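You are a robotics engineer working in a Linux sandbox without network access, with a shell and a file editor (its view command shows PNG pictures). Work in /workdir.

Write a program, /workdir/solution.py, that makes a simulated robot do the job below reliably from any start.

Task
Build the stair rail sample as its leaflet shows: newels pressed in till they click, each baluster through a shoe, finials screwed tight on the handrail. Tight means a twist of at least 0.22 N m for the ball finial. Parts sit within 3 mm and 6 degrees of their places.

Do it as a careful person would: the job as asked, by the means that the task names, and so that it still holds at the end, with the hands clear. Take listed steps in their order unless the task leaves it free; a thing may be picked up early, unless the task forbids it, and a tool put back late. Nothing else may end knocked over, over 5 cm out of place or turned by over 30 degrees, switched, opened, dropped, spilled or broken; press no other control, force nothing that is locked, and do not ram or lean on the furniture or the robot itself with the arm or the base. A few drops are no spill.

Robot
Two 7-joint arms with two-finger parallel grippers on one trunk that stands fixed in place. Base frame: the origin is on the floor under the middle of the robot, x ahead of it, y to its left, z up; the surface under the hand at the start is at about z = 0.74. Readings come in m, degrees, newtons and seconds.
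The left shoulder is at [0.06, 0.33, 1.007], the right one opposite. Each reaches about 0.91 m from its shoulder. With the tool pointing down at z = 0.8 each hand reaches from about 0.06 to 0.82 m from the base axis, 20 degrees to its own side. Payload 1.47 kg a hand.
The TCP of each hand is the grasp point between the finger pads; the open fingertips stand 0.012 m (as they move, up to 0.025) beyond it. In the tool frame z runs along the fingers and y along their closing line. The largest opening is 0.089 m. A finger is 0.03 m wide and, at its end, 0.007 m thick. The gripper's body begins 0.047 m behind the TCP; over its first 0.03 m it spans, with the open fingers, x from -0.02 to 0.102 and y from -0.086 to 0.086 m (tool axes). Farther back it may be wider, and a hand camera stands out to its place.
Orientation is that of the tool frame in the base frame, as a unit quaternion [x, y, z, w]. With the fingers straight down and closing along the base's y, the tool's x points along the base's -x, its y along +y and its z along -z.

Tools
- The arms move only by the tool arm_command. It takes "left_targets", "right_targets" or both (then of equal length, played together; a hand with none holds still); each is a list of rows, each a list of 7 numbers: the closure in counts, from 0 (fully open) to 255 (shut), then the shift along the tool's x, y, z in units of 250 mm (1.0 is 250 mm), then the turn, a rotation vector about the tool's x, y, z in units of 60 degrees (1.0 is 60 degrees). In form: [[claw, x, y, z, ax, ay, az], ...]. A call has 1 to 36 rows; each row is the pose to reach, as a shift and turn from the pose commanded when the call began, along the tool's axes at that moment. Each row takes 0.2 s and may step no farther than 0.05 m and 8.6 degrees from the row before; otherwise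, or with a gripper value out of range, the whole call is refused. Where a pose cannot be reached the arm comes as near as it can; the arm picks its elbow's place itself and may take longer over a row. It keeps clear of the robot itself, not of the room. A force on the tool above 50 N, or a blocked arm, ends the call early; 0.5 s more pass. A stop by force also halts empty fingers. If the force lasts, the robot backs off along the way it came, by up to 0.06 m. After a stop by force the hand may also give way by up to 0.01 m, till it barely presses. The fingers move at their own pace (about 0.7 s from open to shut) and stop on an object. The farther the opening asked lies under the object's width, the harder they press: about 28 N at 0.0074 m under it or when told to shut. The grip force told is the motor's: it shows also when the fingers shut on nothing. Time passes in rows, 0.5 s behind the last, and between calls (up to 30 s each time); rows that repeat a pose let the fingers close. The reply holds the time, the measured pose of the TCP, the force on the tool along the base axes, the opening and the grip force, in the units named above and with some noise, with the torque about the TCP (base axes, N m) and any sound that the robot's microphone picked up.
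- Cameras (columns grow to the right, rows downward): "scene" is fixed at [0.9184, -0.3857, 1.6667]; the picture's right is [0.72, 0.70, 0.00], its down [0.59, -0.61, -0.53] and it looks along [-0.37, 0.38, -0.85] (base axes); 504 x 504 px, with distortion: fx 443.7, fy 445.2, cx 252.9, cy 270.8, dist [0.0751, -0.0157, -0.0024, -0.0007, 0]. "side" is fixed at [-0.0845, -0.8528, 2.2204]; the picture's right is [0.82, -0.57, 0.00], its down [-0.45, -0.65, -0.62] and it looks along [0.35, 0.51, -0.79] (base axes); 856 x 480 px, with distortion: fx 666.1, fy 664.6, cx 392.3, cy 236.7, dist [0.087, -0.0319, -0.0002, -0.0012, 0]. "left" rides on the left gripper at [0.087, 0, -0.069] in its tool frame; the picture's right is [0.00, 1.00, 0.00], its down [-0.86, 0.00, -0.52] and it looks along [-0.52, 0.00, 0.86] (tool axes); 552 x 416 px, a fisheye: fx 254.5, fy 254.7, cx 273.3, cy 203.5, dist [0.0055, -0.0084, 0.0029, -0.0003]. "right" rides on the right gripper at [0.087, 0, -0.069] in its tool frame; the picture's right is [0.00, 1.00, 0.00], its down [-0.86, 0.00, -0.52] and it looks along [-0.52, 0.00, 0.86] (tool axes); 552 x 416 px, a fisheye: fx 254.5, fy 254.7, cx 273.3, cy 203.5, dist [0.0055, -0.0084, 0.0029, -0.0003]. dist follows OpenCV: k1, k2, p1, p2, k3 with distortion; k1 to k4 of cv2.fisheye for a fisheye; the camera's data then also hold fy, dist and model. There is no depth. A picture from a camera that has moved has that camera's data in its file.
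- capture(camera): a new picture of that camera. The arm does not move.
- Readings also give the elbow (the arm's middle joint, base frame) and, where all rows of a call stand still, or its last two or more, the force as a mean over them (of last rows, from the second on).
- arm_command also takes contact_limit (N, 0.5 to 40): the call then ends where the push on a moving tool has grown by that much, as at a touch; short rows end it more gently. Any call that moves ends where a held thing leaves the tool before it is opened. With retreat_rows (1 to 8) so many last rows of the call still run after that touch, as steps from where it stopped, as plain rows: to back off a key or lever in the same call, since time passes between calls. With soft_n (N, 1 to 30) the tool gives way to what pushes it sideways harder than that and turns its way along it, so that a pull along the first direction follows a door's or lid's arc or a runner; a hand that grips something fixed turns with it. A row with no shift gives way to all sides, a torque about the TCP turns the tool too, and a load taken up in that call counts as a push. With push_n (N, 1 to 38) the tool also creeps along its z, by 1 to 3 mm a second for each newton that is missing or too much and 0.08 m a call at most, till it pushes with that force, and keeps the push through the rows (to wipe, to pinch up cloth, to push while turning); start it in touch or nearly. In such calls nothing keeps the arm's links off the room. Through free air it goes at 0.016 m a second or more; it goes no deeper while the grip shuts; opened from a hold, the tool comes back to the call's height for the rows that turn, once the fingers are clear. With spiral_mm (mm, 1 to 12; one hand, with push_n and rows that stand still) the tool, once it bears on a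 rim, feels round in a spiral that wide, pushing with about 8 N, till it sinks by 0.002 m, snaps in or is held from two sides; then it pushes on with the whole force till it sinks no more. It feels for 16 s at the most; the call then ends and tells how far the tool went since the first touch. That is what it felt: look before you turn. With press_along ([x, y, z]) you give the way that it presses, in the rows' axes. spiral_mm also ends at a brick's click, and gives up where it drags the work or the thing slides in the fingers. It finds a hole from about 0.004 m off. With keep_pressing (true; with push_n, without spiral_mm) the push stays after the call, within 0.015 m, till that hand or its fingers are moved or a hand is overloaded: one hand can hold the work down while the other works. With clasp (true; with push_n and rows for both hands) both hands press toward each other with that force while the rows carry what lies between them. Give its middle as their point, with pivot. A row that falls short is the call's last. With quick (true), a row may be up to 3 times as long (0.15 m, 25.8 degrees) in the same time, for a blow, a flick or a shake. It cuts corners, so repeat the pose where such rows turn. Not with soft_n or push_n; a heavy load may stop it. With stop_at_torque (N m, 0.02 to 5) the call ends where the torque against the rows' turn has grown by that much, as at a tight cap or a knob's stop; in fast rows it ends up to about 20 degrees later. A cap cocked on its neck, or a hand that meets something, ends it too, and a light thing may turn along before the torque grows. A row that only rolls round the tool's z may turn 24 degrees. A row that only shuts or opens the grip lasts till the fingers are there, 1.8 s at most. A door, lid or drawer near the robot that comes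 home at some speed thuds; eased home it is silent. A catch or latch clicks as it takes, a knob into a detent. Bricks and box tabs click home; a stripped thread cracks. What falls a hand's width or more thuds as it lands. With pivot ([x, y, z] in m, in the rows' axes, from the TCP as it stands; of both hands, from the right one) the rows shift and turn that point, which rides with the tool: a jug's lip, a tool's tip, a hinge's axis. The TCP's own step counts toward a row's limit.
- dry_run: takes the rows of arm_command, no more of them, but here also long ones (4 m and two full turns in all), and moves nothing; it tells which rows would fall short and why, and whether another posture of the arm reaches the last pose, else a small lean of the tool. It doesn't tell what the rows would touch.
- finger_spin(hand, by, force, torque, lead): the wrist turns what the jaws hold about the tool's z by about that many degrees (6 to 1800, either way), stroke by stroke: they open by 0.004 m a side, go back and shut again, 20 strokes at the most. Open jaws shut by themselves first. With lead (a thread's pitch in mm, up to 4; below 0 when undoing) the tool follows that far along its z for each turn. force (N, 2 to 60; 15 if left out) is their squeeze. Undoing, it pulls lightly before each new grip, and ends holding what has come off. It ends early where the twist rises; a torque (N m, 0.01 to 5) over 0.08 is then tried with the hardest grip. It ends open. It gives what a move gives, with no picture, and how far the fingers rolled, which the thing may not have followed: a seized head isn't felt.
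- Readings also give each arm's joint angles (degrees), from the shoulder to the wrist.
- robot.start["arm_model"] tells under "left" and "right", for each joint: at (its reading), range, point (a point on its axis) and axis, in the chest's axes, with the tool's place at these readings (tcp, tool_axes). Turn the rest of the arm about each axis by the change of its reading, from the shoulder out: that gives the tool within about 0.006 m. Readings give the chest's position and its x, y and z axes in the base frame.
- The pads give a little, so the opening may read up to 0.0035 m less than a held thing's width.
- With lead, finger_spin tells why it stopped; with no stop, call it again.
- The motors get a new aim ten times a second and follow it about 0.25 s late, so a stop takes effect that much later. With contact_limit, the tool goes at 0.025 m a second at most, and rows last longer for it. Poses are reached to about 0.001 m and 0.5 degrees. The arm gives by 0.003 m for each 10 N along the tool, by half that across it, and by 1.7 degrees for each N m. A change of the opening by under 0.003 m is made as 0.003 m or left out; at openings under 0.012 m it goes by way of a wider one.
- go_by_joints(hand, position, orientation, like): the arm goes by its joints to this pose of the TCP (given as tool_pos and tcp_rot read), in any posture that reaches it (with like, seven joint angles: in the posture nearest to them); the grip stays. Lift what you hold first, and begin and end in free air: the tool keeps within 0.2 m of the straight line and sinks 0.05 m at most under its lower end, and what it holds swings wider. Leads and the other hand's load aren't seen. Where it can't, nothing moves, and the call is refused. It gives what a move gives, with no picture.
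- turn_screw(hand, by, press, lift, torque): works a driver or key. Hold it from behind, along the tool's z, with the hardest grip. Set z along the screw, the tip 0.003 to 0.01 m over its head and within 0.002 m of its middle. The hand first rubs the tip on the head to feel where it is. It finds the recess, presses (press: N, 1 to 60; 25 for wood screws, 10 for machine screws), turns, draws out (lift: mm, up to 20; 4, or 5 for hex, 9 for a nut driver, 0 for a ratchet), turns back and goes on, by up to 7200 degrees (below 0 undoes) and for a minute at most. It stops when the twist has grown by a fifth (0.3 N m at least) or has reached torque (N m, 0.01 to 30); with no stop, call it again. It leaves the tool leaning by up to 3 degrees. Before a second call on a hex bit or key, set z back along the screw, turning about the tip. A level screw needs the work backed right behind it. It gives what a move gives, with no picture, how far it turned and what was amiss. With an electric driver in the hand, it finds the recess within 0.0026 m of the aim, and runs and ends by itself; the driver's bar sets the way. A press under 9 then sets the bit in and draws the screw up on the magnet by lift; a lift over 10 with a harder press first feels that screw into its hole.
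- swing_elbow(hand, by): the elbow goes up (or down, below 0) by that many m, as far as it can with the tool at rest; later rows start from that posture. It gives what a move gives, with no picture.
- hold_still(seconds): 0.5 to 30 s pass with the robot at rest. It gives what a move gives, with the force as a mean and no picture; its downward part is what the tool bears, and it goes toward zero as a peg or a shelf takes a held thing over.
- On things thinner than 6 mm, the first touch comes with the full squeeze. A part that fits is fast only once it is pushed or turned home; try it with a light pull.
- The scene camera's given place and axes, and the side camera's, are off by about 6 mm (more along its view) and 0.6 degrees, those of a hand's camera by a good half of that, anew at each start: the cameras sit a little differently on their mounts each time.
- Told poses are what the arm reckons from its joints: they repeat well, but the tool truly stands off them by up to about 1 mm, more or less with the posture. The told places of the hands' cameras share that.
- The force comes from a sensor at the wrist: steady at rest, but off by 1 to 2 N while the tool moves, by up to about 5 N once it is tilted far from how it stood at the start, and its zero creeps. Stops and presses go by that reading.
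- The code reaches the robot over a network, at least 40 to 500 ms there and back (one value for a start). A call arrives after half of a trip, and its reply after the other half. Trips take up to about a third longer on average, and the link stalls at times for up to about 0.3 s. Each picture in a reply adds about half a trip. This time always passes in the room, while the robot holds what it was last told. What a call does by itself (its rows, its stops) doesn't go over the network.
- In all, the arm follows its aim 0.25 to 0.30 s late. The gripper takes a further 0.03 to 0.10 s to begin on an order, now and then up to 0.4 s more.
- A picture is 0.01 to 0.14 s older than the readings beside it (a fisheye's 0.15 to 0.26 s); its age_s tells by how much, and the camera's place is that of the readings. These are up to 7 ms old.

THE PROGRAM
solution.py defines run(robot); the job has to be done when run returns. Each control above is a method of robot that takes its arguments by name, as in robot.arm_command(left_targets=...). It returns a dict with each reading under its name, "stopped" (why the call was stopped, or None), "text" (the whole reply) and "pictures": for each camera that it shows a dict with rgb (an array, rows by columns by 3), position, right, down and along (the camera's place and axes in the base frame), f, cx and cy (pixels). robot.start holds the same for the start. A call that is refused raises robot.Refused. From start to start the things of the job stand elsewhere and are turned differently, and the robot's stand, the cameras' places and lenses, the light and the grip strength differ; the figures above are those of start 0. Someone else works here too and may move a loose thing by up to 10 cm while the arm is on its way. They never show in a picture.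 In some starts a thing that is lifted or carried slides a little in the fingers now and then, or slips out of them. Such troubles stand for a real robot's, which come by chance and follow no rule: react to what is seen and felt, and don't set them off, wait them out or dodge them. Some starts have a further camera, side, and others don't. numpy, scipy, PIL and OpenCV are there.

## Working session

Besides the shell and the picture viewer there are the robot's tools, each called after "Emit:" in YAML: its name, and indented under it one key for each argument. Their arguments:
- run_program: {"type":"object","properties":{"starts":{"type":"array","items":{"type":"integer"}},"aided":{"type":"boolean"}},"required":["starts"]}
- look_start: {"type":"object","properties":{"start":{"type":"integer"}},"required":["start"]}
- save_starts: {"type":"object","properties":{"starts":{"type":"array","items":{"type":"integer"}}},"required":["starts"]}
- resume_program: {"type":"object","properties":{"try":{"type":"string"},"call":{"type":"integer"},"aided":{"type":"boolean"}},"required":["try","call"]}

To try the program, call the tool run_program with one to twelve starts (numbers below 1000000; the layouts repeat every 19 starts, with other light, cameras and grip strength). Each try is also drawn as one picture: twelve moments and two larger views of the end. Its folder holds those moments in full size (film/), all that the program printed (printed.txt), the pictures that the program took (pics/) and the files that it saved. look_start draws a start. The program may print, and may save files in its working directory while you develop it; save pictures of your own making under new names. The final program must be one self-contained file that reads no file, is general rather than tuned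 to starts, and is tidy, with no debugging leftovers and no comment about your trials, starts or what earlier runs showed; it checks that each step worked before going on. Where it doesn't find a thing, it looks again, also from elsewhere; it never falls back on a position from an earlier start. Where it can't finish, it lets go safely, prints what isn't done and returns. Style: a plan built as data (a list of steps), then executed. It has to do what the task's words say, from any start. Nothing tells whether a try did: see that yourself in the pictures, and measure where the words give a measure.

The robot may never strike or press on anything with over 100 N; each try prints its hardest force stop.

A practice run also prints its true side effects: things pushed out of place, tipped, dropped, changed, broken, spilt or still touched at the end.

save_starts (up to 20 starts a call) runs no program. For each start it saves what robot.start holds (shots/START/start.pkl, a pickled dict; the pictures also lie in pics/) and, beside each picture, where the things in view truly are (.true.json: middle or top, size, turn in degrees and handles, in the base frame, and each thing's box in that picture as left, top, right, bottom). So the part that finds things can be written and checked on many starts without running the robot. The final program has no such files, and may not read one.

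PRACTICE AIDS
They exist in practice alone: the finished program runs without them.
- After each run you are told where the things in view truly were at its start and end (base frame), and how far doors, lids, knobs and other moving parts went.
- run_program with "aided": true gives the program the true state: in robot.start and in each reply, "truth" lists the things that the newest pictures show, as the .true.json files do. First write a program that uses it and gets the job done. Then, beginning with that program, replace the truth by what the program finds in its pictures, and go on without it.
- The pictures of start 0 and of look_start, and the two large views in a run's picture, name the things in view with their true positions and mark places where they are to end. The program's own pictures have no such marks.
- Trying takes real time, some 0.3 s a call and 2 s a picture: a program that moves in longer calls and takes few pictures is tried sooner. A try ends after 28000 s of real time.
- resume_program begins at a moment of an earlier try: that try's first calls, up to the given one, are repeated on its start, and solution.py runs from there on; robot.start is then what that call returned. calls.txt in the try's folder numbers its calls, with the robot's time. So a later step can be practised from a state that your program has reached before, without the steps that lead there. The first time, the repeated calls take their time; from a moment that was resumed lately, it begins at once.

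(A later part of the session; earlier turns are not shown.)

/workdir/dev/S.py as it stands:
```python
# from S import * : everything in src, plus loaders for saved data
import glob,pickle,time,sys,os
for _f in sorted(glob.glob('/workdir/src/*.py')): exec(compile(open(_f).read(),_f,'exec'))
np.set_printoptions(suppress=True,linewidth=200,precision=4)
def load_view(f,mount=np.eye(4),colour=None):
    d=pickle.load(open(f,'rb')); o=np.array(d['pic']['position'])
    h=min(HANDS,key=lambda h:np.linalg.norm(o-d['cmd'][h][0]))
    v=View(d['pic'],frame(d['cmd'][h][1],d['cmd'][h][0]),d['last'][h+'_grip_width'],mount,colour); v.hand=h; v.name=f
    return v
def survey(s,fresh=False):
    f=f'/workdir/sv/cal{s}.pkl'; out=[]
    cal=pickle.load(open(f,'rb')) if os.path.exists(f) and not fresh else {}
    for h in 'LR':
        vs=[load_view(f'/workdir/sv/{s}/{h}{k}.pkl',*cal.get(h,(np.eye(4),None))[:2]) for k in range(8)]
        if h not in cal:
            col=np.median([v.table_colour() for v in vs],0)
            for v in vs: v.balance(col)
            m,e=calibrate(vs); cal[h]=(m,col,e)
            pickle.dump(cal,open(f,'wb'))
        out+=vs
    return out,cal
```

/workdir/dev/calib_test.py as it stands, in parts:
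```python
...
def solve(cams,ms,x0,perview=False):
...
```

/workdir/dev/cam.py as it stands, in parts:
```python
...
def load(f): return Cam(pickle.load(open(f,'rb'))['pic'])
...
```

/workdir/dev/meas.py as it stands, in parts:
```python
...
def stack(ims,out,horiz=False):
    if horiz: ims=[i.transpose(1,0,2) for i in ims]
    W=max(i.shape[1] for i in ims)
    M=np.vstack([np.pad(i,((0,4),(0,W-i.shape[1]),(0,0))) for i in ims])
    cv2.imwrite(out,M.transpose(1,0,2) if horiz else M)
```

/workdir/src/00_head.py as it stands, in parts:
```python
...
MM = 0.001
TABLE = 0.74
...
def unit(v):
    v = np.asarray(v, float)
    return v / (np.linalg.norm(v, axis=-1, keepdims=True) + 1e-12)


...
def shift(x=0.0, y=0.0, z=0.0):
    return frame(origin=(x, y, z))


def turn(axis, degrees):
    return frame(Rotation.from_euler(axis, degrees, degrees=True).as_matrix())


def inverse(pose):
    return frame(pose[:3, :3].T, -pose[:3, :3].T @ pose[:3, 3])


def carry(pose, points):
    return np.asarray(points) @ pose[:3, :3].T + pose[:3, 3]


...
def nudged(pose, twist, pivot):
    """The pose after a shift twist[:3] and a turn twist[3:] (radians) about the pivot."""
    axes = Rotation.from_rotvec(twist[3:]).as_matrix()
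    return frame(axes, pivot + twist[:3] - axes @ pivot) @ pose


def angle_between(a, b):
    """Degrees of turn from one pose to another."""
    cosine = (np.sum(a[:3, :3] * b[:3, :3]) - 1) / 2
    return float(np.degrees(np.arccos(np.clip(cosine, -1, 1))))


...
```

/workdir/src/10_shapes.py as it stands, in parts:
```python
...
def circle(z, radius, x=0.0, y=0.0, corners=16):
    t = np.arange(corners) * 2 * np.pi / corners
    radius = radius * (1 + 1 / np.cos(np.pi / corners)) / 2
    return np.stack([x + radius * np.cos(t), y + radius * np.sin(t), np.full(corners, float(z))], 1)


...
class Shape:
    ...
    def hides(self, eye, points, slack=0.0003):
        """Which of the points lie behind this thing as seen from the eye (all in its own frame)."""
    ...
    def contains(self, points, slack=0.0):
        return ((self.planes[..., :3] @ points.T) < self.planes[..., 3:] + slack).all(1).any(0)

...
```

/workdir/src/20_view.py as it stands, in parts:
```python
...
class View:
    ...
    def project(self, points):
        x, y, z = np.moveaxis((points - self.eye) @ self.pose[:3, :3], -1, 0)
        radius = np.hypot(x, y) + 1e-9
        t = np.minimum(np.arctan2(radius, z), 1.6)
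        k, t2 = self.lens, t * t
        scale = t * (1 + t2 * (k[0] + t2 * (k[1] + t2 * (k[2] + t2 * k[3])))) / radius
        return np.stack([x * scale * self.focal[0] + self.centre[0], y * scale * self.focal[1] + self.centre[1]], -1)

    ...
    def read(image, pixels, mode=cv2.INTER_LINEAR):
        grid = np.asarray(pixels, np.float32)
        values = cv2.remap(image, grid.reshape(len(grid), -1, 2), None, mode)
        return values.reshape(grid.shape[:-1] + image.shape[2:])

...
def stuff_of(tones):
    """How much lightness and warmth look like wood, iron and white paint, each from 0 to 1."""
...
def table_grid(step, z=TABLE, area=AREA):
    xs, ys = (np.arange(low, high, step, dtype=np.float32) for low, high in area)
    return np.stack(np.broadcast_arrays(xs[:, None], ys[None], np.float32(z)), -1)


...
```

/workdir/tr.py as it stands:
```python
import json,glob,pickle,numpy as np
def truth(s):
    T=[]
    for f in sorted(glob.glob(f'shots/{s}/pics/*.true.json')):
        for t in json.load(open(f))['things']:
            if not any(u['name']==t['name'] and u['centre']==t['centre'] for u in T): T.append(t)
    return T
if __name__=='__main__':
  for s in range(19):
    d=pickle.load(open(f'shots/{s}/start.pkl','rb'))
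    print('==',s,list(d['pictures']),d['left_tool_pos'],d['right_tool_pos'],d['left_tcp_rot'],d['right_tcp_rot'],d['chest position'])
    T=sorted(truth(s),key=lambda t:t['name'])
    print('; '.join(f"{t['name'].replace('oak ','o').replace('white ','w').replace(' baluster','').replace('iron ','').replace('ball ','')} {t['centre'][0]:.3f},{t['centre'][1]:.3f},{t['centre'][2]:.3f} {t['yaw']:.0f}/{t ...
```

```bash
cd /workdir; cat > src/30_fit.py <<'E'

# ---------------------------------------------------------------- fitting a drawing to pictures

class Part:
    """A thing in the room; seat is its pose on the base once it has been built in."""

    def __init__(self, name, shape, pose=None):
        self.name, self.shape, self.pose, self.seat = name, shape, pose, None

    @property
    def middle(self):
        return carry(self.pose, self.shape.middle)


class Outline:
    """The edges of a thing that a view should show, with what the picture holds across each of them."""
    STEP = 0.5

    def __init__(self, shape, pose, view, others, reach):
        eye = carry(inverse(pose), view.eye)
        facing = np.einsum("nkj,nj->nk", shape.normals, unit(eye - shape.points))
        front = facing > 0.02
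        rim = (front[:, 0] != front[:, 1]) & ~shape.mark
        inner = (shape.sharp | shape.mark) & (facing.min(1) > 0.15) & (shape.stuff != IRON)
        keep = np.flatnonzero(rim | inner)
        points = carry(pose, shape.points[keep])
        pixels = view.project(points)
        shown = view.read(view.free, np.r_[pixels, [[0, 0]]][:, None], cv2.INTER_NEAREST)[:-1, 0] > 0
        for thing, place in [(shape, pose)] + [(other.shape, other.pose) for other in others]:
            back = inverse(place)
            shown[shown] = ~thing.hides(carry(back, view.eye), carry(back, points[shown]))
        keep, self.points, self.pixels = keep[shown], points[shown], pixels[shown]
        self.count = len(keep)
        if not self.count:
            return
        upward = shape.normals[keep] @ pose[2, :3]
        self.kind = np.where(rim[keep], SILHOUETTE,
                             np.where(shape.mark[keep] | (np.abs(upward[:, 0] - upward[:, 1]) > 0.6), STEP, CREASE))
        side = np.where(rim[keep], front[keep, 1], upward[:, 1] > upward[:, 0] + 0.01).astype(int)
        self.lit = upward[np.arange(self.count), side] > 0.6
        self.stuff = shape.stuff[keep]
        self.motion = np.stack([view.project(self.points + step) - self.pixels for step in np.eye(3) * 1e-4], -1) / 1e-4
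        along, inward = (np.einsum("nij,nj->ni", self.motion, way @ pose[:3, :3].T)
                         for way in (shape.along[keep], shape.into[keep, side]))
        self.weight = np.minimum(np.linalg.norm(along, axis=1) * shape.length[keep] / 3, 1.5)
        along = unit(along)
        self.normal = along[:, ::-1] * [1, -1]
        self.normal *= np.where(np.sum(self.normal * inward, 1) < 0, -1, 1)[:, None]
        self._read(view, along, reach)

    def _read(self, view, along, reach):
        offsets = np.arange(-reach - 2, reach + 2.1, self.STEP)
        line = self.pixels[:, None] + offsets[:, None] * self.normal[:, None]
        tones = sum(view.read(view.tones, line + k * along[:, None]) for k in (-1.2, 0, 1.2)) / 3
        light, warmth = np.moveaxis((tones[:, 5:-3] - tones[:, 3:-5]), -1, 0)
        self.inside, outside = stuff_of(tones[:, 8:]), stuff_of(tones[:, :-8])
        rim = np.select([self.stuff[:, None] == k for k in (WOOD, IRON, WHITE)],
                        [np.maximum(warmth, 0) * 1.3 + np.abs(light) * outside[..., 1] + outside[..., 0]
                         * np.hypot(light, warmth) * self.inside[..., 0],
                         np.maximum(-light, 0) * (1 - self.inside[..., 0]),
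                         np.where(self.lit[:, None], np.maximum(light, 0), np.abs(light)) + np.maximum(-warmth, 0)],
                        np.abs(light) + np.maximum(-warmth, 0))
        self.evidence = np.select([self.kind[:, None] == SILHOUETTE, self.kind[:, None] == STEP],
                                  [rim, np.maximum(light, 0)], np.abs(light) * 0.7)
        self.evidence *= view.read(view.free, line[:, 4:-4], cv2.INTER_NEAREST)

    def slopes(self, pivot):
        """How far each edge moves along its normal, in pixels, for a twist about the pivot."""
        push = np.einsum("ni,nij->nj", self.normal, self.motion)
        return np.c_[push, np.cross(self.points - pivot, push)]


def peaks_of(evidence):
    """Offsets (pixels) and strengths (0 to 1) of the edges found along each line."""
    before, here, after = evidence[:, :-2], evidence[:, 1:-1], evidence[:, 2:]
    top = (here > before) & (here >= after)
    fine = np.where(top, (after - before) / (2 * (2 * here - before - after) + 1e-9), 0)
    offsets = (np.arange(here.shape[1]) - here.shape[1] // 2 + fine) * Outline.STEP
    return offsets, np.where(top, here ** 2 / (here ** 2 + 0.07 ** 2), 0)


def freedom(shifts, turns, axes=np.eye(3)):
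    """Columns of twists, one spread long each: shifts (mm) along and turns (degrees) about the axes."""
    spread = np.r_[np.array(shifts) * MM, np.radians(turns)]
    return (np.kron(np.eye(2), axes) * spread)[:, spread > 0]


def on_table(millimetres, degrees):
    return freedom((millimetres, millimetres, 0), (0, 0, degrees))


def outlines(shape, pose, views, others, reach):
    found = [Outline(shape, pose, view, others, reach) for view in views]
    return [outline for outline in found if outline.count]


def gathered(seen, name):
    return np.concatenate([getattr(outline, name) for outline in seen])


def fit(shape, start, views, free, others=(), pivot=None, search=True):
    """The pose near start, within the given freedom, whose edges lie on those in the views."""
    pivot = carry(start, shape.middle) if pivot is None else pivot
    amounts, pose = np.zeros(free.shape[1]), start
    for stage, width in enumerate((None, 1.5, 0.8) if search else (1.5, 0.8)):
        seen = outlines(shape, pose, views, others, 5 if width else 24)
        if not seen:
            break
        slopes = np.concatenate([outline.slopes(pivot) for outline in seen]) @ free
        evidence, weight = gathered(seen, "evidence"), gathered(seen, "weight")
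        if width is None:
            amounts = searched(evidence, slopes, weight)
        else:
            amounts = amounts + settled(evidence, slopes, weight, amounts, width)
        pose = nudged(start, free @ amounts, pivot)
    return pose


def searched(evidence, slopes, weight):
    """The amounts, out of many tried, that bring most edges onto evidence."""
    rng = np.random.default_rng(0)
    rows = rng.permutation(len(weight))[:500]
    evidence, slopes, weight = evidence[rows], slopes[rows], weight[rows]
    strength = (evidence ** 2 / (evidence ** 2 + 0.1 ** 2)).astype(np.float32)
    best, middle = np.zeros(slopes.shape[1]), evidence.shape[1] // 2
    for scale, count, blur in ((1.0, 2500, 3.0), (0.3, 500, 2.0), (0.1, 300, 1.0)):
        smooth = np.pad(cv2.GaussianBlur(strength, (15, 1), blur), ((0, 0), (1, 1)))
        tries = best + scale * np.r_[[best * 0], rng.normal(size=(count, len(best)))]
        index = np.clip(np.round(tries @ slopes.T / Outline.STEP).astype(int) + middle + 1, 0, smooth.shape[1] - 1)
        score = smooth[np.arange(len(weight)), index] @ weight / weight.sum() - 0.004 * np.sum(tries ** 2, 1)
        best = tries[score.argmax()]
    return best


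def settled(evidence, slopes, weight, amounts, width):
    """The robust least-squares step that draws each edge to the peaks near it."""
    offsets, strength = peaks_of(evidence)
    step = np.zeros(len(amounts))
    for _ in range(8):
        misses = offsets - (slopes @ step)[:, None]
        belief = strength * np.exp(-0.5 * (misses / width) ** 2)
        belief /= belief.sum(1, keepdims=True) + 0.15
        trust = weight / (2 * width ** 2)
        normal = slopes.T @ (slopes * (belief.sum(1) * trust)[:, None]) + np.eye(len(step))
        step += np.linalg.solve(normal, slopes.T @ (np.sum(belief * misses, 1) * trust) - amounts - step)
    return step


def support(shape, pose, views, others=()):
    """The share of a thing's edges that the views bear out, and how many edges they could show."""
    seen = outlines(shape, pose, views, others, 3)
    if not seen:
        return 0.0, 0.0
    offsets, strength = peaks_of(gathered(seen, "evidence"))
    borne = (strength * np.exp(-0.5 * (offsets / 1.1) ** 2)).max(1)
    weight, stuff = gathered(seen, "weight"), gathered(seen, "stuff")
    wood, iron, _ = gathered(seen, "inside")[:, 6].T
    colour = np.select([stuff == WOOD, stuff == IRON, stuff == WHITE], [wood, iron, 1 - wood - iron], 1 - wood)
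    rim = weight * (gathered(seen, "kind") == SILHOUETTE)
    right_colour = min(1.0, colour @ rim / (rim.sum() + 1e-9) / 0.7)
    return float(borne @ weight / weight.sum() * right_colour), float(weight.sum())

E
cat > dev/dr.py <<'E'
from S import *
COL={0:(0,255,0),1:(255,128,0),2:(255,0,255)}
def draw(view,items,scale=3,crop=None,others=(),gam=1.0):
    im=cv2.resize((255*(np.clip(view.rgb[...,::-1],0,255)/255)**gam).astype(np.uint8),None,fx=scale,fy=scale,interpolation=cv2.INTER_CUBIC)
    px=[]
    for shape,pose in items:
        o=Outline(shape,pose,view,others,3)
        if not o.count: continue
        px.append(o.pixels)
        for p,k in zip(o.pixels,o.kind):
            cv2.circle(im,tuple(np.round(((p+.5)*scale-.5)*4).astype(int)),5,COL[k],-1,cv2.LINE_AA,2)
    if crop:
        if not px: return None
        px=np.concatenate(px);c=(px.min(0)+px.max(0))/2*scale;w,h=crop
        x0=int(np.clip(c[0]-w/2,0,max(0,im.shape[1]-w)));y0=int(np.clip(c[1]-h/2,0,max(0,im.shape[0]-h)))
        im=im[y0:y0+h,x0:x0+w]
    return im
def sheet(ims,cols,out='/workdir/v/a.png'):
    ims=[i for i in ims if i is not None]
    H=max(i.shape[0] for i in ims);W=max(i.shape[1] for i in ims);rows=(len(ims)+cols-1)//cols
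    M=np.zeros((rows*H,cols*W,3),np.uint8)
    for k,i in enumerate(ims):
        r,c=divmod(k,cols);M[r*H:r*H+i.shape[0],c*W:c*W+i.shape[1]]=i
    cv2.imwrite(out,M)
def mosaic(views,z,step=0.002,ch=None):
    g=table_grid(step,z);acc=0;W=0
    for v in views:
        px=v.project(g);d=unit(g-v.eye);w=v.read(v.free,px,cv2.INTER_NEAREST)*np.clip(-d[...,2]-0.5,0,1)**2
        acc=acc+v.read(v.tones if ch is None else ch(v),px)*w[...,None];W=W+w
    return acc/(W[...,None]+1e-6)
def tone_img(t):
    L,C=t[...,0],t[...,1]
    return np.clip(np.dstack([L-C/2,L,L+C/2])*140,0,255).astype(np.uint8)[::-1,::-1]
E
cat > /tmp/t.py <<'E'
import sys;sys.path.insert(0,'/workdir/dev')
from dr import *
ims=[]
for s in (3,12):
    vs,cal=survey(s)
    for z in (0.766,0.782): ims.append(tone_img(mosaic(vs,z,0.0016)))
v=vs[3]; im=v.rgb[...,::-1].astype(np.uint8).copy(); im[v.free==0]//=2;im[v.free==0,2]+=100
ims.append(im)
sheet(ims,2)
E
python3 /tmp/t.py
```

```text
(no output)
```

View /workdir/v/a.png

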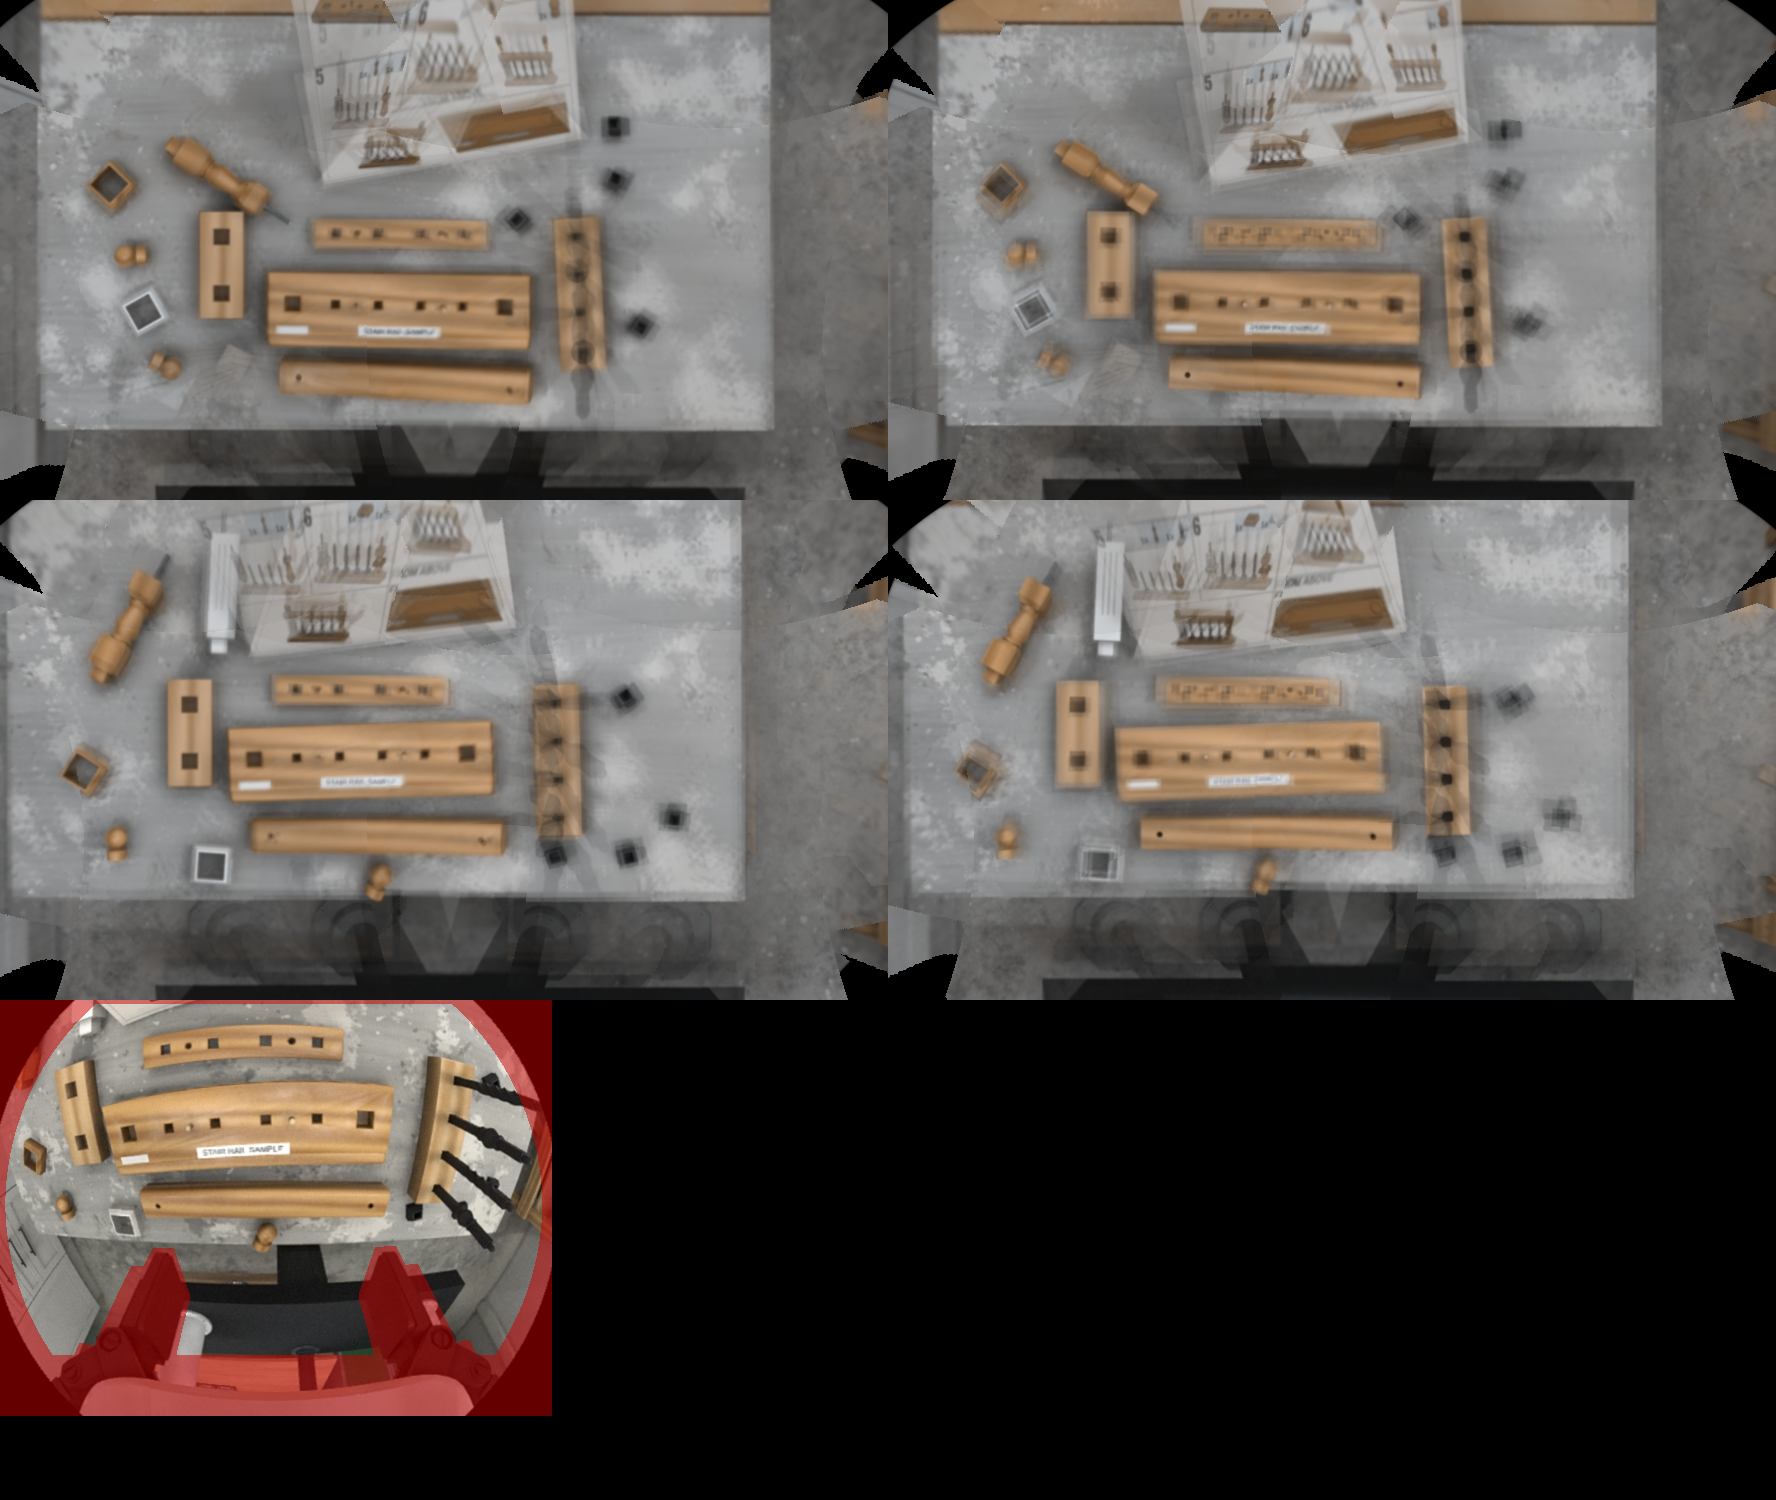

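```bash
cd /workdir; cat >> src/00_head.py <<'E'

def placed(pose, boxes):
    return pose @ boxes[0], boxes[1]


def joined(tables):
    return tuple(np.concatenate(column) for column in zip(*tables))


def gaps(poses, halves, room, far=0.04):
    """For boxes poses[..., k] with half sizes halves[k]: the gap to the nearest box of the room, at most far."""
    shape, (room_poses, room_halves) = poses.shape[:-2], room
    halves = np.broadcast_to(halves, shape + (3,)).reshape(-1, 3)
    poses = poses.reshape(-1, 4, 4)
    result = np.full(len(poses), far)
    apart = np.einsum("nri,rij->nrj", poses[:, None, :3, 3] - room_poses[:, :3, 3], room_poses[:, :3, :3],
                      optimize=True)
    outside = np.linalg.norm(np.maximum(np.abs(apart) - room_halves, 0), axis=2)
    mine, theirs = np.nonzero(outside < np.linalg.norm(halves, axis=1)[:, None] + far)
    t, a, b = apart[mine, theirs], room_halves[theirs], halves[mine]
    axes = room_poses[theirs, :3, :3].transpose(0, 2, 1) @ poses[mine, :3, :3]
    size = np.abs(axes)
    gap = np.maximum((np.abs(t) - a - np.einsum("nij,nj->ni", size, b)).max(1),
                     (np.abs(np.einsum("ni,nij->nj", t, axes)) - b - np.einsum("ni,nij->nj", a, size)).max(1))
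    i, j = [1, 2, 0], [2, 0, 1]
    across = np.abs(t[:, j, None] * axes[:, i] - t[:, i, None] * axes[:, j]) - a[:, i, None] * size[:, j] \
        - a[:, j, None] * size[:, i] - b[:, None, i] * size[:, :, j] - b[:, None, j] * size[:, :, i]
    length = np.sqrt(np.maximum(1 - axes ** 2, 1e-9))
    np.minimum.at(result, mine, np.maximum(gap, np.where(length > 0.05, across / length, -1).max((1, 2))))
    return result.reshape(shape)

E
cat > src/35_find.py <<'E'

# ---------------------------------------------------------------- finding things

class Rest:
    """One way in which a thing may lie on the table, and the heights (mm) at which it is told best."""

    def __init__(self, shape, heights, tipped=0.0, about="y", lift=0.0, turns=None):
        pose = turn(about, tipped) @ shift(*-shape.middle * [1, 1, 1 if tipped else 0])
        self.pose = shift(z=TABLE + lift * MM - carry(pose, shape.corners)[:, 2].min()) @ pose
        self.shape, self.heights = shape, heights
        self.turns = turns or (shape.turns if tipped % 180 == 0 else 1)
        self.reach = np.linalg.norm(carry(self.pose, shape.corners)[:, :2], axis=1).max()

    def at(self, x, y, yaw):
        return shift(x, y) @ turn("z", yaw) @ self.pose

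    def stencil(self, height, step):
        """A picture of its section, above 0 within and below 0 in a band around it."""
        half = int(self.reach / step) + 6
        spots = table_grid(step / 3, TABLE + (height - 1) * MM, np.array([[-half - 1 / 3, half + 0.5]] * 2) * step)
        section = self.shape.contains(carry(inverse(self.pose), spots.reshape(-1, 3))).reshape(spots.shape[:2])
        section = section.astype(np.uint8)
        band = cv2.dilate(section, cv2.getStructuringElement(cv2.MORPH_ELLIPSE, (19, 19))) - section
        both = section / max(section.sum(), 1) - band / max(band.sum(), 1)
        return 9 * cv2.resize(both.astype(np.float32), (2 * half + 1,) * 2, interpolation=cv2.INTER_AREA)


# For each shape: the ways in which it is laid out, then the ways in which it may come down after a fall.
RESTS = {
    BASE: ([Rest(BASE, [32])], []),
    HANDRAIL: ([Rest(HANDRAIL, [32])], [Rest(HANDRAIL, [42], 90, "x"), Rest(HANDRAIL, [32], 180, "x")]),
    SHOE_RAIL: ([Rest(SHOE_RAIL, [16])], [Rest(SHOE_RAIL, [42], 90, "x", turns=2)]),
    STAND: ([Rest(STAND, [26])], []),
    RACK: ([Rest(RACK, [26])], []),
    LEAFLET: ([Rest(LEAFLET, [8])], []),
    SHOE: ([Rest(SHOE, [8, 16])], [Rest(SHOE, [16], 180), Rest(SHOE, [16], 90), Rest(SHOE, [16], 114)]),
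    FINIAL: ([Rest(FINIAL, [16], 88)], [Rest(FINIAL, [8, 32])]),
    WHITE_NEWEL: ([Rest(WHITE_NEWEL, [42], 90), Rest(WHITE_NEWEL, [180])], []),
    OAK_NEWEL: ([Rest(OAK_NEWEL, [26], 90), Rest(OAK_NEWEL, [42, 100, 180])], []),
    TWISTED: ([Rest(TWISTED, [42, 100, 150, 180], lift=6)], [Rest(TWISTED, [8], 89.5)]),
    KNUCKLE: ([Rest(KNUCKLE, [42, 100, 150, 180], lift=6)], [Rest(KNUCKLE, [8], 86.5)]),
    **{skirt: ([Rest(skirt, [26])], [Rest(skirt, [26], 180), Rest(skirt, [32], 100)])
       for skirt in (WHITE_SKIRT, OAK_SKIRT)},
}


def clearest(views, point, count):
    """The views that show a point best."""
    def merit(view):
        shown = view.read(view.free, view.project(point)[None, None], cv2.INTER_NEAREST)[0, 0]
        return (0.2 + shown) * (unit(point - view.eye) @ view.pose[:3, 2]) / np.linalg.norm(point - view.eye)
    return sorted(views, key=merit, reverse=True)[:count]


class Search:
    """Looks for things in a set of views: stencils on level slices of the room suggest, edges decide."""
    STEP = 0.002

    def __init__(self, views, area=AREA):
        self.views, self.area, self.slices = views, area, {}

    def slice(self, height):
        if height not in self.slices:
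            grid = table_grid(self.STEP, TABLE + height * MM, self.area)
            total, weights = 0, 0.02
            for view in self.views:
                pixels = view.project(grid)
                weight = np.clip(-unit(grid - view.eye)[..., 2:] - 0.4, 0, 1) ** 2
                weight *= view.read(view.free, pixels, cv2.INTER_NEAREST)[..., None]
                total, weights = total + stuff_of(view.read(view.tones, pixels)) * weight, weights + weight
            self.slices[height] = (total / weights).astype(np.float32)
        return self.slices[height]

    def suggestions(self, rest, count):
        """Poses at which the thing's sections match the slices best."""
        coarse = 2 if rest.reach > 0.13 else 1
        step = self.STEP * coarse
        maps = [np.ascontiguousarray(cv2.blur(self.slice(height), (2 * coarse - 1,) * 2)[::coarse, ::coarse,
                                                                                         rest.shape.material])
                for height in rest.heights]
        stencils = [rest.stencil(height, step) for height in rest.heights]
        period, size = 360 / rest.turns, stencils[0].shape
        yaws = np.linspace(0, period, int(np.ceil(period / min(15, np.degrees(2 * step / rest.reach)))), False)
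        best, best_yaw = np.full(maps[0].shape, -1.0), np.zeros(maps[0].shape)
        for yaw in yaws:
            spin = cv2.getRotationMatrix2D((size[0] // 2, size[0] // 2), yaw, 1)
            score = sum(cv2.filter2D(image, -1, cv2.warpAffine(stencil, spin, size), borderType=cv2.BORDER_CONSTANT)
                        for image, stencil in zip(maps, stencils)) / len(maps)
            best_yaw[score > best], best = yaw, np.maximum(best, score)
        for _ in range(count):
            u, v = np.unravel_index(best.argmax(), best.shape)
            if best[u, v] < 0.08:
                return
            x, y = self.area[:, 0] + np.array([u, v]) * step
            yield rest.at(x, y, best_yaw[u, v])
            if rest.turns == 1:
                yield rest.at(x, y, best_yaw[u, v] + 180)
            cv2.circle(best, (int(v), int(u)), int(max(0.02, rest.reach / 3) / step), -1.0, -1)

    def candidates(self, shape, known, fallen=False, count=6):
        """(support, pose) of places where the thing may be, clear of the known things, the best first."""
        found = []
        solid = [other for other in known if not (other.shape is RACK and shape in (TWISTED, KNUCKLE))]
        for rest in RESTS[shape][0] + (RESTS[shape][1] if fallen else []):
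            free = [pose for pose in self.suggestions(rest, 5 * count) if not overlaps(shape, pose, solid)]
            for pose in free[:count * (2 if rest.turns == 1 else 1)]:
                views = clearest(self.views, carry(pose, shape.middle), 6)
                pose = fit(shape, pose, views, on_table(4, min(15, np.degrees(0.005 / rest.reach))), known)
                share, edges = support(shape, pose, views, known)
                found.append((share * min(1, edges / 40), pose))
        return sorted(found, key=lambda item: -item[0])


def overlaps(shape, pose, others, depth=0.006):
    if not others:
        return False
    return gaps(*placed(pose, shape.boxes), joined(placed(o.pose, o.shape.boxes) for o in others)).min() < -depth

E
cat > dev/t_find.py <<'E'
import sys;sys.path.insert(0,'/workdir/dev');sys.path.insert(0,'/workdir')
from dr import *
import os;os.chdir('/workdir')
from tr import truth
ORDER=[('oak sample base',BASE,1),('oak handrail',HANDRAIL,1),('oak shoe rail',SHOE_RAIL,1),('stand',STAND,1),('rack',RACK,1),('oak newel',OAK_NEWEL,1),('white newel',WHITE_NEWEL,1),('knuckle baluster',KNUCKLE,2),('twisted baluster',TWISTED,2),('oak newel skirt',OAK_SKIRT,1),('white newel skirt',WHITE_SKIRT,1),('ball finial',FINIAL,2),('iron shoe',SHOE,4)]
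def yaw_of(p): return np.degrees(np.arctan2(p[1,0],p[0,0])) if abs(p[2,2])>.7 else np.degrees(np.arctan2(p[1,2],p[0,2]))
if __name__=='__main__':
  for s in map(int,sys.argv[1:]):
    vs,cal=survey(s);T=truth(s);se=Search(vs);known=[];t0=time.time()
    for name,shape,n in ORDER:
        t=time.time();c=se.candidates(shape,known,count=n+3);k=0;rest=[]
        for sc,p in c:
            if k<n and not overlaps(shape,p,[o for o in known if o.shape is not RACK]):
                part=Part(name,shape,p);known.append(part);k+=1
                tt=sorted([x for x in T if x['name']==name],key=lambda x:np.linalg.norm(part.middle-x['centre']))
                e=f"err {np.round((part.middle-tt[0]['centre'])*1000,1)} yaw {(yaw_of(p)-tt[0]['yaw']+45)%90-45:.1f}" if tt else part.middle
                print(s,f'{name:18s} {sc:.2f}',e,end=' ' if k==n else '\n')
            else: rest.append(round(sc,2))
        print('rest',rest[:3],round(time.time()-t,1))
    print('total',time.time()-t0)
    pickle.dump([(p.name,p.pose) for p in known],open(f'sv/found{s}.pkl','wb'))
E
export OMP_NUM_THREADS=1 OPENBLAS_NUM_THREADS=1; python3 dev/t_find.py 3 12
```

```text
3 oak sample base    0.57 err [-0.9  0.8  0.5] yaw 0.3 rest [0.3, 0.17, 0.15] 2.1
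3 oak handrail       0.61 err [-1.7  0.9  0. ] yaw -0.5 rest [0.14, 0.08, 0.02] 0.6
3 oak shoe rail      0.71 err [-0.1  0.5  0. ] yaw 0.3 rest [0.44, 0.41, 0.05] 1.0
3 stand              0.67 [0.5751 0.3654 0.755 ] rest [0.06, 0.04, 0.03] 1.5
3 rack               0.03 [0.7301 0.3642 0.755 ] rest [0.03, 0.02, 0.02] 1.6
3 oak newel          0.15 err [-121.3 -539.3    0. ] yaw 32.0 rest [0.15, 0.13, 0.1] 5.3
3 white newel        0.45 err [ 0.7 -0.3  0.5] yaw 0.6 rest [0.15, 0.15, 0.15] 4.0
3 knuckle baluster   0.45 err [-2.  -0.3 -0.5] yaw 0.2
3 knuckle baluster   0.27 err [58.5  2.9 -0.5] yaw 4.5 rest [0.07, 0.06, 0.03] 1.1
3 twisted baluster   0.09 err [-297.4  538.2   -0.5] yaw -11.5
3 twisted baluster   0.06 err [-303.   454.8   -0.5] yaw -13.5 rest [0.06, 0.04, 0.01] 0.6
3 oak newel skirt    0.63 err [0.6 1.5 0. ] yaw 0.4 rest [0.14, 0.13, 0.1] 0.5
3 white newel skirt  0.62 err [-0.   0.5 -0. ] yaw 0.3 rest [0.25, 0.21, 0.2] 0.6
3 ball finial        0.69 err [178.9  59.5  -0.2] yaw 30.1
3 ball finial        0.64 err [-0.4  1.3 -0.2] yaw 0.7 rest [0.38, 0.36, 0.32] 1.2
3 iron shoe          0.86 err [-1.4  0.1  0. ] yaw 0.1
3 iron shoe          0.86 err [-1.6  0.9  0. ] yaw -0.0
3 iron shoe          0.85 err [-1.6  1.  -0. ] yaw 0.5
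3 iron shoe          0.81 err [-0.6  0.4  0. ] yaw -0.2 rest [0.15, 0.15, 0.11] 1.1
total 21.08293890953064
12 oak sample base    0.57 err [1.2 0.6 0.5] yaw 0.1 rest [0.33, 0.32, 0.3] 2.1
12 oak handrail       0.55 err [ 0.6 -0.3  0. ] yaw -0.4 rest [0.49, 0.09, 0.09] 0.6
12 oak shoe rail      0.69 err [2.  0.6 0. ] yaw -0.2 rest [0.45, 0.33, 0.09] 0.9
12 stand              0.66 [0.627  0.4163 0.755 ] rest [0.07, 0.06, 0.04] 1.5
12 rack               0.05 [0.8307 0.0101 0.755 ] rest [0.05, 0.03, 0.01] 1.7
12 oak newel          0.59 err [1.7 2.3 0. ] yaw -0.2 rest [0.29, 0.15, 0.14] 5.3
12 white newel        0.42 err [2.  2.4 0. ] yaw 0.4 rest [0.28, 0.27, 0.25] 3.8
12 knuckle baluster   0.56 err [-0.9 -0.6 -0.5] yaw 3.5
12 knuckle baluster   0.40 err [-0.9 -0.6 -0.5] yaw 35.3 rest [0.36, 0.36, 0.06] 1.0
12 twisted baluster   0.57 err [-0.4 -0.1 -0.5] yaw 1.3
12 twisted baluster   0.53 err [-0.8  0.1 -0.5] yaw 2.0 rest [0.08, 0.06, 0.06] 0.6
12 oak newel skirt    0.56 err [0.9 2.  0. ] yaw 0.7 rest [0.14, 0.08, 0.08] 0.5
12 white newel skirt  0.54 err [0.9 0.8 0. ] yaw 0.2 rest [0.2, 0.18, 0.15] 0.5
12 ball finial        0.71 err [ 62.3 423.9  -0.2] yaw 23.8
12 ball finial        0.61 err [ 0.3  0.3 -0.2] yaw 0.5 rest [0.41, 0.37, 0.31] 1.1
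12 iron shoe          0.93 err [-1.3 -0.3  0. ] yaw 0.3
12 iron shoe          0.92 err [-1.5 -0.7  0. ] yaw 0.1
12 iron shoe          0.91 err [-1.5 -0.2 -0. ] yaw -0.2
12 iron shoe          0.80 err [-1.2 -0.9 -0. ] yaw -0.4 rest [0.13, 0.13, 0.08] 1.0
total 20.601290225982666
```

```bash
cd /workdir; python3 - <<'E'
import re
p='src/35_find.py';s=open(p).read()
s=s.replace('''    def suggestions(self, rest, count):
        """Poses at which the thing's sections match the slices best."""''','''    def suggestions(self, rest, count, known):
        """Poses away from the known things at which the thing's sections match the slices best."""''')
s=s.replace('''        for _ in range(count):
            u, v = np.unravel_index(best.argmax(), best.shape)''','''        for other in known:
            corners = (carry(other.pose, other.shape.corners)[:, :2] - self.area[:, 0]) / step
            cv2.fillConvexPoly(best, cv2.convexHull(corners[:, ::-1].round().astype(np.int32)), -1.0)
        for _ in range(count):
            u, v = np.unravel_index(best.argmax(), best.shape)''')
s=s.replace("self.suggestions(rest, 5 * count)","self.suggestions(rest, 5 * count, solid)")
open(p,'w').write(s)
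E
export OMP_NUM_THREADS=1 OPENBLAS_NUM_THREADS=1; (python3 dev/t_find.py 0 2 > /tmp/a & python3 dev/t_find.py 5 14 > /tmp/b; wait); cat /tmp/a /tmp/b | cut -c1-100; ls runs/005_start{0,2,5,14}/*.png | tr '\n' ' ' | sed 's/runs\/005_start//g'
```

```text
0 oak sample base    0.61 err [-1.1  0.   0.5] yaw 0.2 rest [0.35, 0.35, 0.25] 1.9
0 oak handrail       0.71 err [-1.6 -0.4  0. ] yaw -0.1 rest [0.48, 0.1, 0.09] 0.5
0 oak shoe rail      0.74 err [-0.9  0.1  0. ] yaw 0.5 rest [0.45, 0.45, 0.08] 0.9
0 stand              0.68 [0.6247 0.3645 0.755 ] rest [0.07, 0.07, 0.04] 1.4
0 rack               0.06 [0.8492 0.0578 0.755 ] rest [0.06, 0.04, 0.01] 1.5
0 oak newel          0.61 err [-1.  -0.4  0. ] yaw 0.1 rest [0.27, 0.2, 0.13] 5.0
0 white newel        0.50 err [-1.3 -0.1  0. ] yaw -0.4 rest [0.43, 0.38, 0.35] 3.7
0 knuckle baluster   0.51 err [-0.3 -0.3 -0.5] yaw -0.9
0 knuckle baluster   0.49 err [-0.2 -0.7 -0.5] yaw -8.1 rest [0.38, 0.28, 0.04] 1.0
0 twisted baluster   0.59 err [-0.8 -1.1 -0.5] yaw 5.2
0 twisted baluster   0.50 err [-0.6 -0.9 -0.5] yaw 3.0 rest [0.07, 0.07, 0.04] 0.6
0 oak newel skirt    0.64 err [-0.8 -0.2 -0. ] yaw -0.6 rest [0.1, 0.1, 0.07] 0.5
0 white newel skirt  0.57 err [-0.1 -0.7 -0. ] yaw -0.2 rest [0.23, 0.23, 0.21] 0.5
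0 ball finial        0.68 err [-1.3 -0.6 -0.2] yaw -0.4
0 ball finial        0.67 err [ -80.5 -185.2   -0.2] yaw 12.8 rest [0.41, 0.39, 0.3] 1.2
0 iron shoe          0.90 err [-1.1 -0.5 -0. ] yaw -0.2
0 iron shoe          0.89 err [-0.5 -1.  -0. ] yaw 0.4
0 iron shoe          0.89 err [-0.6 -0.4 -0. ] yaw -0.6
0 iron shoe          0.89 err [-0.8 -0.6 -0. ] yaw -0.5 rest [0.15, 0.14, 0.09] 1.1
total 19.61034870147705
2 oak sample base    0.56 err [-0.5 -1.2  0.5] yaw -0.1 rest [0.35, 0.34, 0.25] 2.0
2 oak handrail       0.68 err [-1.2 -0.2  0. ] yaw -0.1 rest [0.1, 0.1, 0.09] 0.5
2 oak shoe rail      0.78 err [ 0.6 -0.5  0. ] yaw -0.1 rest [0.47, 0.45, 0.25] 0.9
2 stand              0.58 [0.6256 0.2641 0.755 ] rest [0.06, 0.05, 0.04] 1.4
2 rack               0.35 [ 0.5289 -0.3366  0.755 ] rest [0.09, 0.05, 0.05] 1.6
2 oak newel          0.45 err [-0.5 -0.1  0.5] yaw -0.7 rest [0.18, 0.18, 0.11] 5.2
2 white newel        0.40 err [-0.8 -0.4  0.5] yaw 0.3 rest [0.18, 0.18, 0.17] 3.8
2 knuckle baluster   0.64 err [ 0.8 -0.6 -0.5] yaw 3.6
2 knuckle baluster   0.57 err [ 0.6 -0.2 -0.5] yaw -1.5 rest [0.45, 0.39, 0.09] 1.1
2 twisted baluster   0.64 err [ 1.4 -0.2 -0.5] yaw -0.9
2 twisted baluster   0.62 err [ 0.9 -0.3 -0.5] yaw 19.6 rest [0.08, 0.07, 0.06] 0.6
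2 oak newel skirt    0.52 err [ 0.5 -0.1  0. ] yaw 0.1 rest [0.18, 0.17, 0.13] 0.5
2 white newel skirt  0.49 err [ 0.1 -1.1  0. ] yaw -0.0 rest [0.27, 0.23, 0.21] 0.5
2 ball finial        0.66 err [100.2 124.1  -0.2] yaw 43.1
2 ball finial        0.62 err [ 0.2  0.  -0.2] yaw -0.2 rest [0.39, 0.34, 0.23] 1.1
2 iron shoe          0.93 err [ 0.9 -0.6  0. ] yaw 0.3
2 iron shoe          0.92 err [ 0.5 -0.7  0. ] yaw 0.3
2 iron shoe          0.91 err [0.7 0.2 0. ] yaw -0.5
2 iron shoe          0.90 err [ 1.   0.2 -0. ] yaw -0.2 rest [0.16, 0.15, 0.11] 0.9
total 20.070979118347168
5 oak sample base    0.55 err [-0.3  0.4  0.5] yaw -0.4 rest [0.3, 0.16, 0.11] 1.9
5 oak handrail       0.65 err [-1.3  0.2  0. ] yaw -0.3 rest [0.15, 0.1, 0.1] 0.5
5 oak shoe rail      0.74 err [-0.9 -0.5  0. ] yaw 0.1 rest [0.47, 0.44, 0.37] 0.9
5 stand              0.68 [0.526  0.2158 0.755 ] rest [0.1, 0.08, 0.08] 1.3
5 rack               0.24 [0.9849 0.4022 0.755 ] rest [0.05, 0.05, 0.01] 1.5
5 oak newel          0.58 err [1.3 1.1 0. ] yaw 0.2 rest [0.2, 0.18, 0.14] 5.1
5 white newel        0.40 err [ -7.3 -30.    0. ] yaw -0.4 rest [0.32, 0.29, 0.26] 3.6
5 knuckle baluster   0.54 err [-0.5  0.2 -0.5] yaw -1.4
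5 knuckle baluster   0.53 err [-1.2 -0.  -0.5] yaw -4.3 rest [0.39, 0.38, 0.04] 1.0
5 twisted baluster   0.52 err [-1.4  0.2 -0.5] yaw -0.1
5 twisted baluster   0.51 err [-0.9 -0.3 -0.5] yaw 38.8 rest [0.09, 0.04, 0.03] 0.6
5 oak newel skirt    0.61 err [1.  0.8 0. ] yaw 0.1 rest [0.12, 0.09, 0.09] 0.5
5 white newel skirt  0.62 err [1.7 1.2 0. ] yaw -0.2 rest [0.21, 0.19, 0.17] 0.5
5 ball finial        0.69 err [ -66.5 -165.3   -0.2] yaw -14.5
5 ball finial        0.64 err [ 0.3  1.  -0.2] yaw -0.3 rest [0.4, 0.38, 0.19] 1.2
5 iron shoe          0.91 err [-0.8  0.1  0. ] yaw -0.2
5 iron shoe          0.90 err [-0.9  0.2  0. ] yaw -0.2
5 iron shoe          0.90 err [-0.8  0.2  0. ] yaw -0.2
5 iron shoe          0.88 err [-1.3  0.3  0. ] yaw 0.4 rest [0.16, 0.11, 0.11] 1.1
total 19.521254539489746
14 oak sample base    0.62 err [0.2 0.1 0.5] yaw 0.2 rest [0.28, 0.15, 0.11] 1.9
14 oak handrail       0.69 err [-0.4  1.1  0. ] yaw -0.1 rest [0.1, 0.09, 0.08] 0.5
14 oak shoe rail      0.73 err [-0.3  0.8  0. ] yaw 0.4 rest [0.43, 0.42, 0.27] 0.8
14 stand              0.69 [0.5239 0.2662 0.755 ] rest [0.09, 0.08, 0.08] 1.3
14 rack               0.27 [0.979  0.4395 0.755 ] rest [0.05, 0.02, 0.01] 1.5
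14 oak newel          0.63 err [-0.2  1.2  0. ] yaw -0.4 rest [0.23, 0.19, 0.16] 5.2
14 white newel        0.55 err [-0.   0.9  0. ] yaw 0.4 rest [0.47, 0.36, 0.36] 3.7
14 knuckle baluster   0.56 err [ 1.4 -0.9 -0.5] yaw 8.4
14 knuckle baluster   0.53 err [ 0.7 -1.4 -0.5] yaw 0.5 rest [0.35, 0.33, 0.07] 1.0
14 twisted baluster   0.55 err [ 0.7 -0.2 -0.5] yaw 21.6
14 twisted baluster   0.54 err [ 1.  -0.9 -0.5] yaw -4.9 rest [0.08, 0.06, 0.06] 0.6
14 oak newel skirt    0.63 err [0.  1.7 0. ] yaw 0.1 rest [0.12, 0.09, 0.08] 0.5
14 white newel skirt  0.60 err [-0.4  1.9 -0. ] yaw 0.1 rest [0.23, 0.18, 0.16] 0.5
14 ball finial        0.69 err [ 0.4  1.5 -0.2] yaw 0.2
14 ball finial        0.68 err [-84.8  51.9  -0.2] yaw -14.5 rest [0.41, 0.37, 0.22] 1.2
14 iron shoe          0.92 err [ 1.  -0.2  0. ] yaw 0.3
14 iron shoe          0.91 err [ 1.5 -0.9  0. ] yaw 0.4
14 iron shoe          0.89 err [ 0.8 -0.2  0. ] yaw 0.2
14 iron shoe          0.87 err [ 1.5 -0.1 -0. ] yaw -0.3 rest [0.17, 0.15, 0.12] 1.0
total 19.728873014450073
0/L0.png 0/L1.png 0/L2.png 0/L3.png 0/L4.png 0/L5.png 0/L6.png 0/L7.png 0/early.png 0/fa0.png 0/fb0.png 0/film.png 0/hr0.png 0/hrb0.png 0/late.png 0/on0.png 0/on1.png 0/on2.png 0/os0.png 0/wn0.png 0/wn1.png 0/wn2.png 0/ws0.png 0/wsb0.png 14/R0.png 14/R1.png 14/R2.png 14/R3.png 14/R4.png 14/R5.png 14/R6.png 14/R7.png 14/bal0.png 14/bal1.png 14/bam0.png 14/bam1.png 14/be0.png 14/early.png 14/film.png 14/late.png 2/L0.png 2/L1.png 2/L2.png 2/L3.png 2/L4.png 2/L5.png 2/L6.png 2/L7.png 2/early.png 2/film.png 2/g0.png 2/g1.png 2/g2.png 2/g3.png 2/g4.png 2/g5.png 2/g6.png 2/late.png 2/ons0.png 2/own160.png 2/own255.png 2/wns0.png 5/R0.png 5/R1.png 5/R2.png 5/R3.png 5/R4.png 5/R5.png 5/R6.png 5/R7.png 5/ba0.png 5/ba1.png 5/ba2.png 5/bb0.png 5/bb1.png 5/early.png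 5/film.png 5/late.png 5/sa0.png 5/sb0.png 5/sr0.png 5/sr1.png 
```

```bash
cd /workdir; cat > dev/t_close.py <<'E'
import sys;sys.path.insert(0,'/workdir/dev')
from dr import *
from t_find import ORDER,yaw_of
SH={n:s for n,s,_ in ORDER}
def found(s): return [Part(n,SH[n],p) for n,p in pickle.load(open(f'/workdir/sv/found{s}.pkl','rb'))]
_c={}
def close(s,name):
    if s not in _c: _c[s]=pickle.load(open(f'/workdir/sv/cal{s}.pkl','rb'))
    f=f'/workdir/runs/005_start{s}/{name}.pkl';h=load_view(f).hand[0].upper()
    return load_view(f,*_c[s][h][:2])
def show(s,pname,names,idx=0,scale=3,crop=(600,450),gam=1,free=None,pose=None):
    P=found(s);part=[p for p in P if p.name==pname][idx];oth=[p for p in P if p is not part and p.name!='rack'];ims=[]
    vs=[close(s,n) for n in names]
    p0=part.pose if pose is None else pose
    for v in vs:
        p=fit(part.shape,p0,[v],on_table(3,3) if free is None else free,oth)
        print(pname,v.name[-12:],np.round((p[:3,3]-p0[:3,3])*1000,1),round(angle_between(p,p0),1),np.round(support(part.shape,p,[v],oth),2))
        ims.append(draw(v,[(part.shape,p)],scale,crop,oth,gam))
    return ims
E
cat > /tmp/t.py <<'E'
import sys;sys.path.insert(0,'/workdir/dev')
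from t_close import *
ims=show(0,'oak newel',['on0','on1'],crop=(900,560))+show(2,'oak newel',['ons0'],crop=(900,560))+show(0,'white newel',['wn0','wn1'],crop=(900,560))+show(2,'white newel',['wns0'],crop=(900,560))
sheet(ims,2)
E
python3 /tmp/t.py
```

```text
oak newel art0/on0.pkl [0.4 1.  0. ] 0.2 [  0.53 276.88]
oak newel art0/on1.pkl [-0.1  1.5  0. ] 0.2 [  0.42 217.19]
oak newel rt2/ons0.pkl [-1.1 -0.5  0. ] 0.6 [  0.42 305.51]
white newel art0/wn0.pkl [ 0.7 -0.2  0. ] 0.2 [  0.56 463.87]
white newel art0/wn1.pkl [0.4 0.4 0. ] 0.2 [  0.56 460.96]
white newel rt2/wns0.pkl [-0.2  1.2  0. ] 0.8 [  0.41 352.3 ]
```

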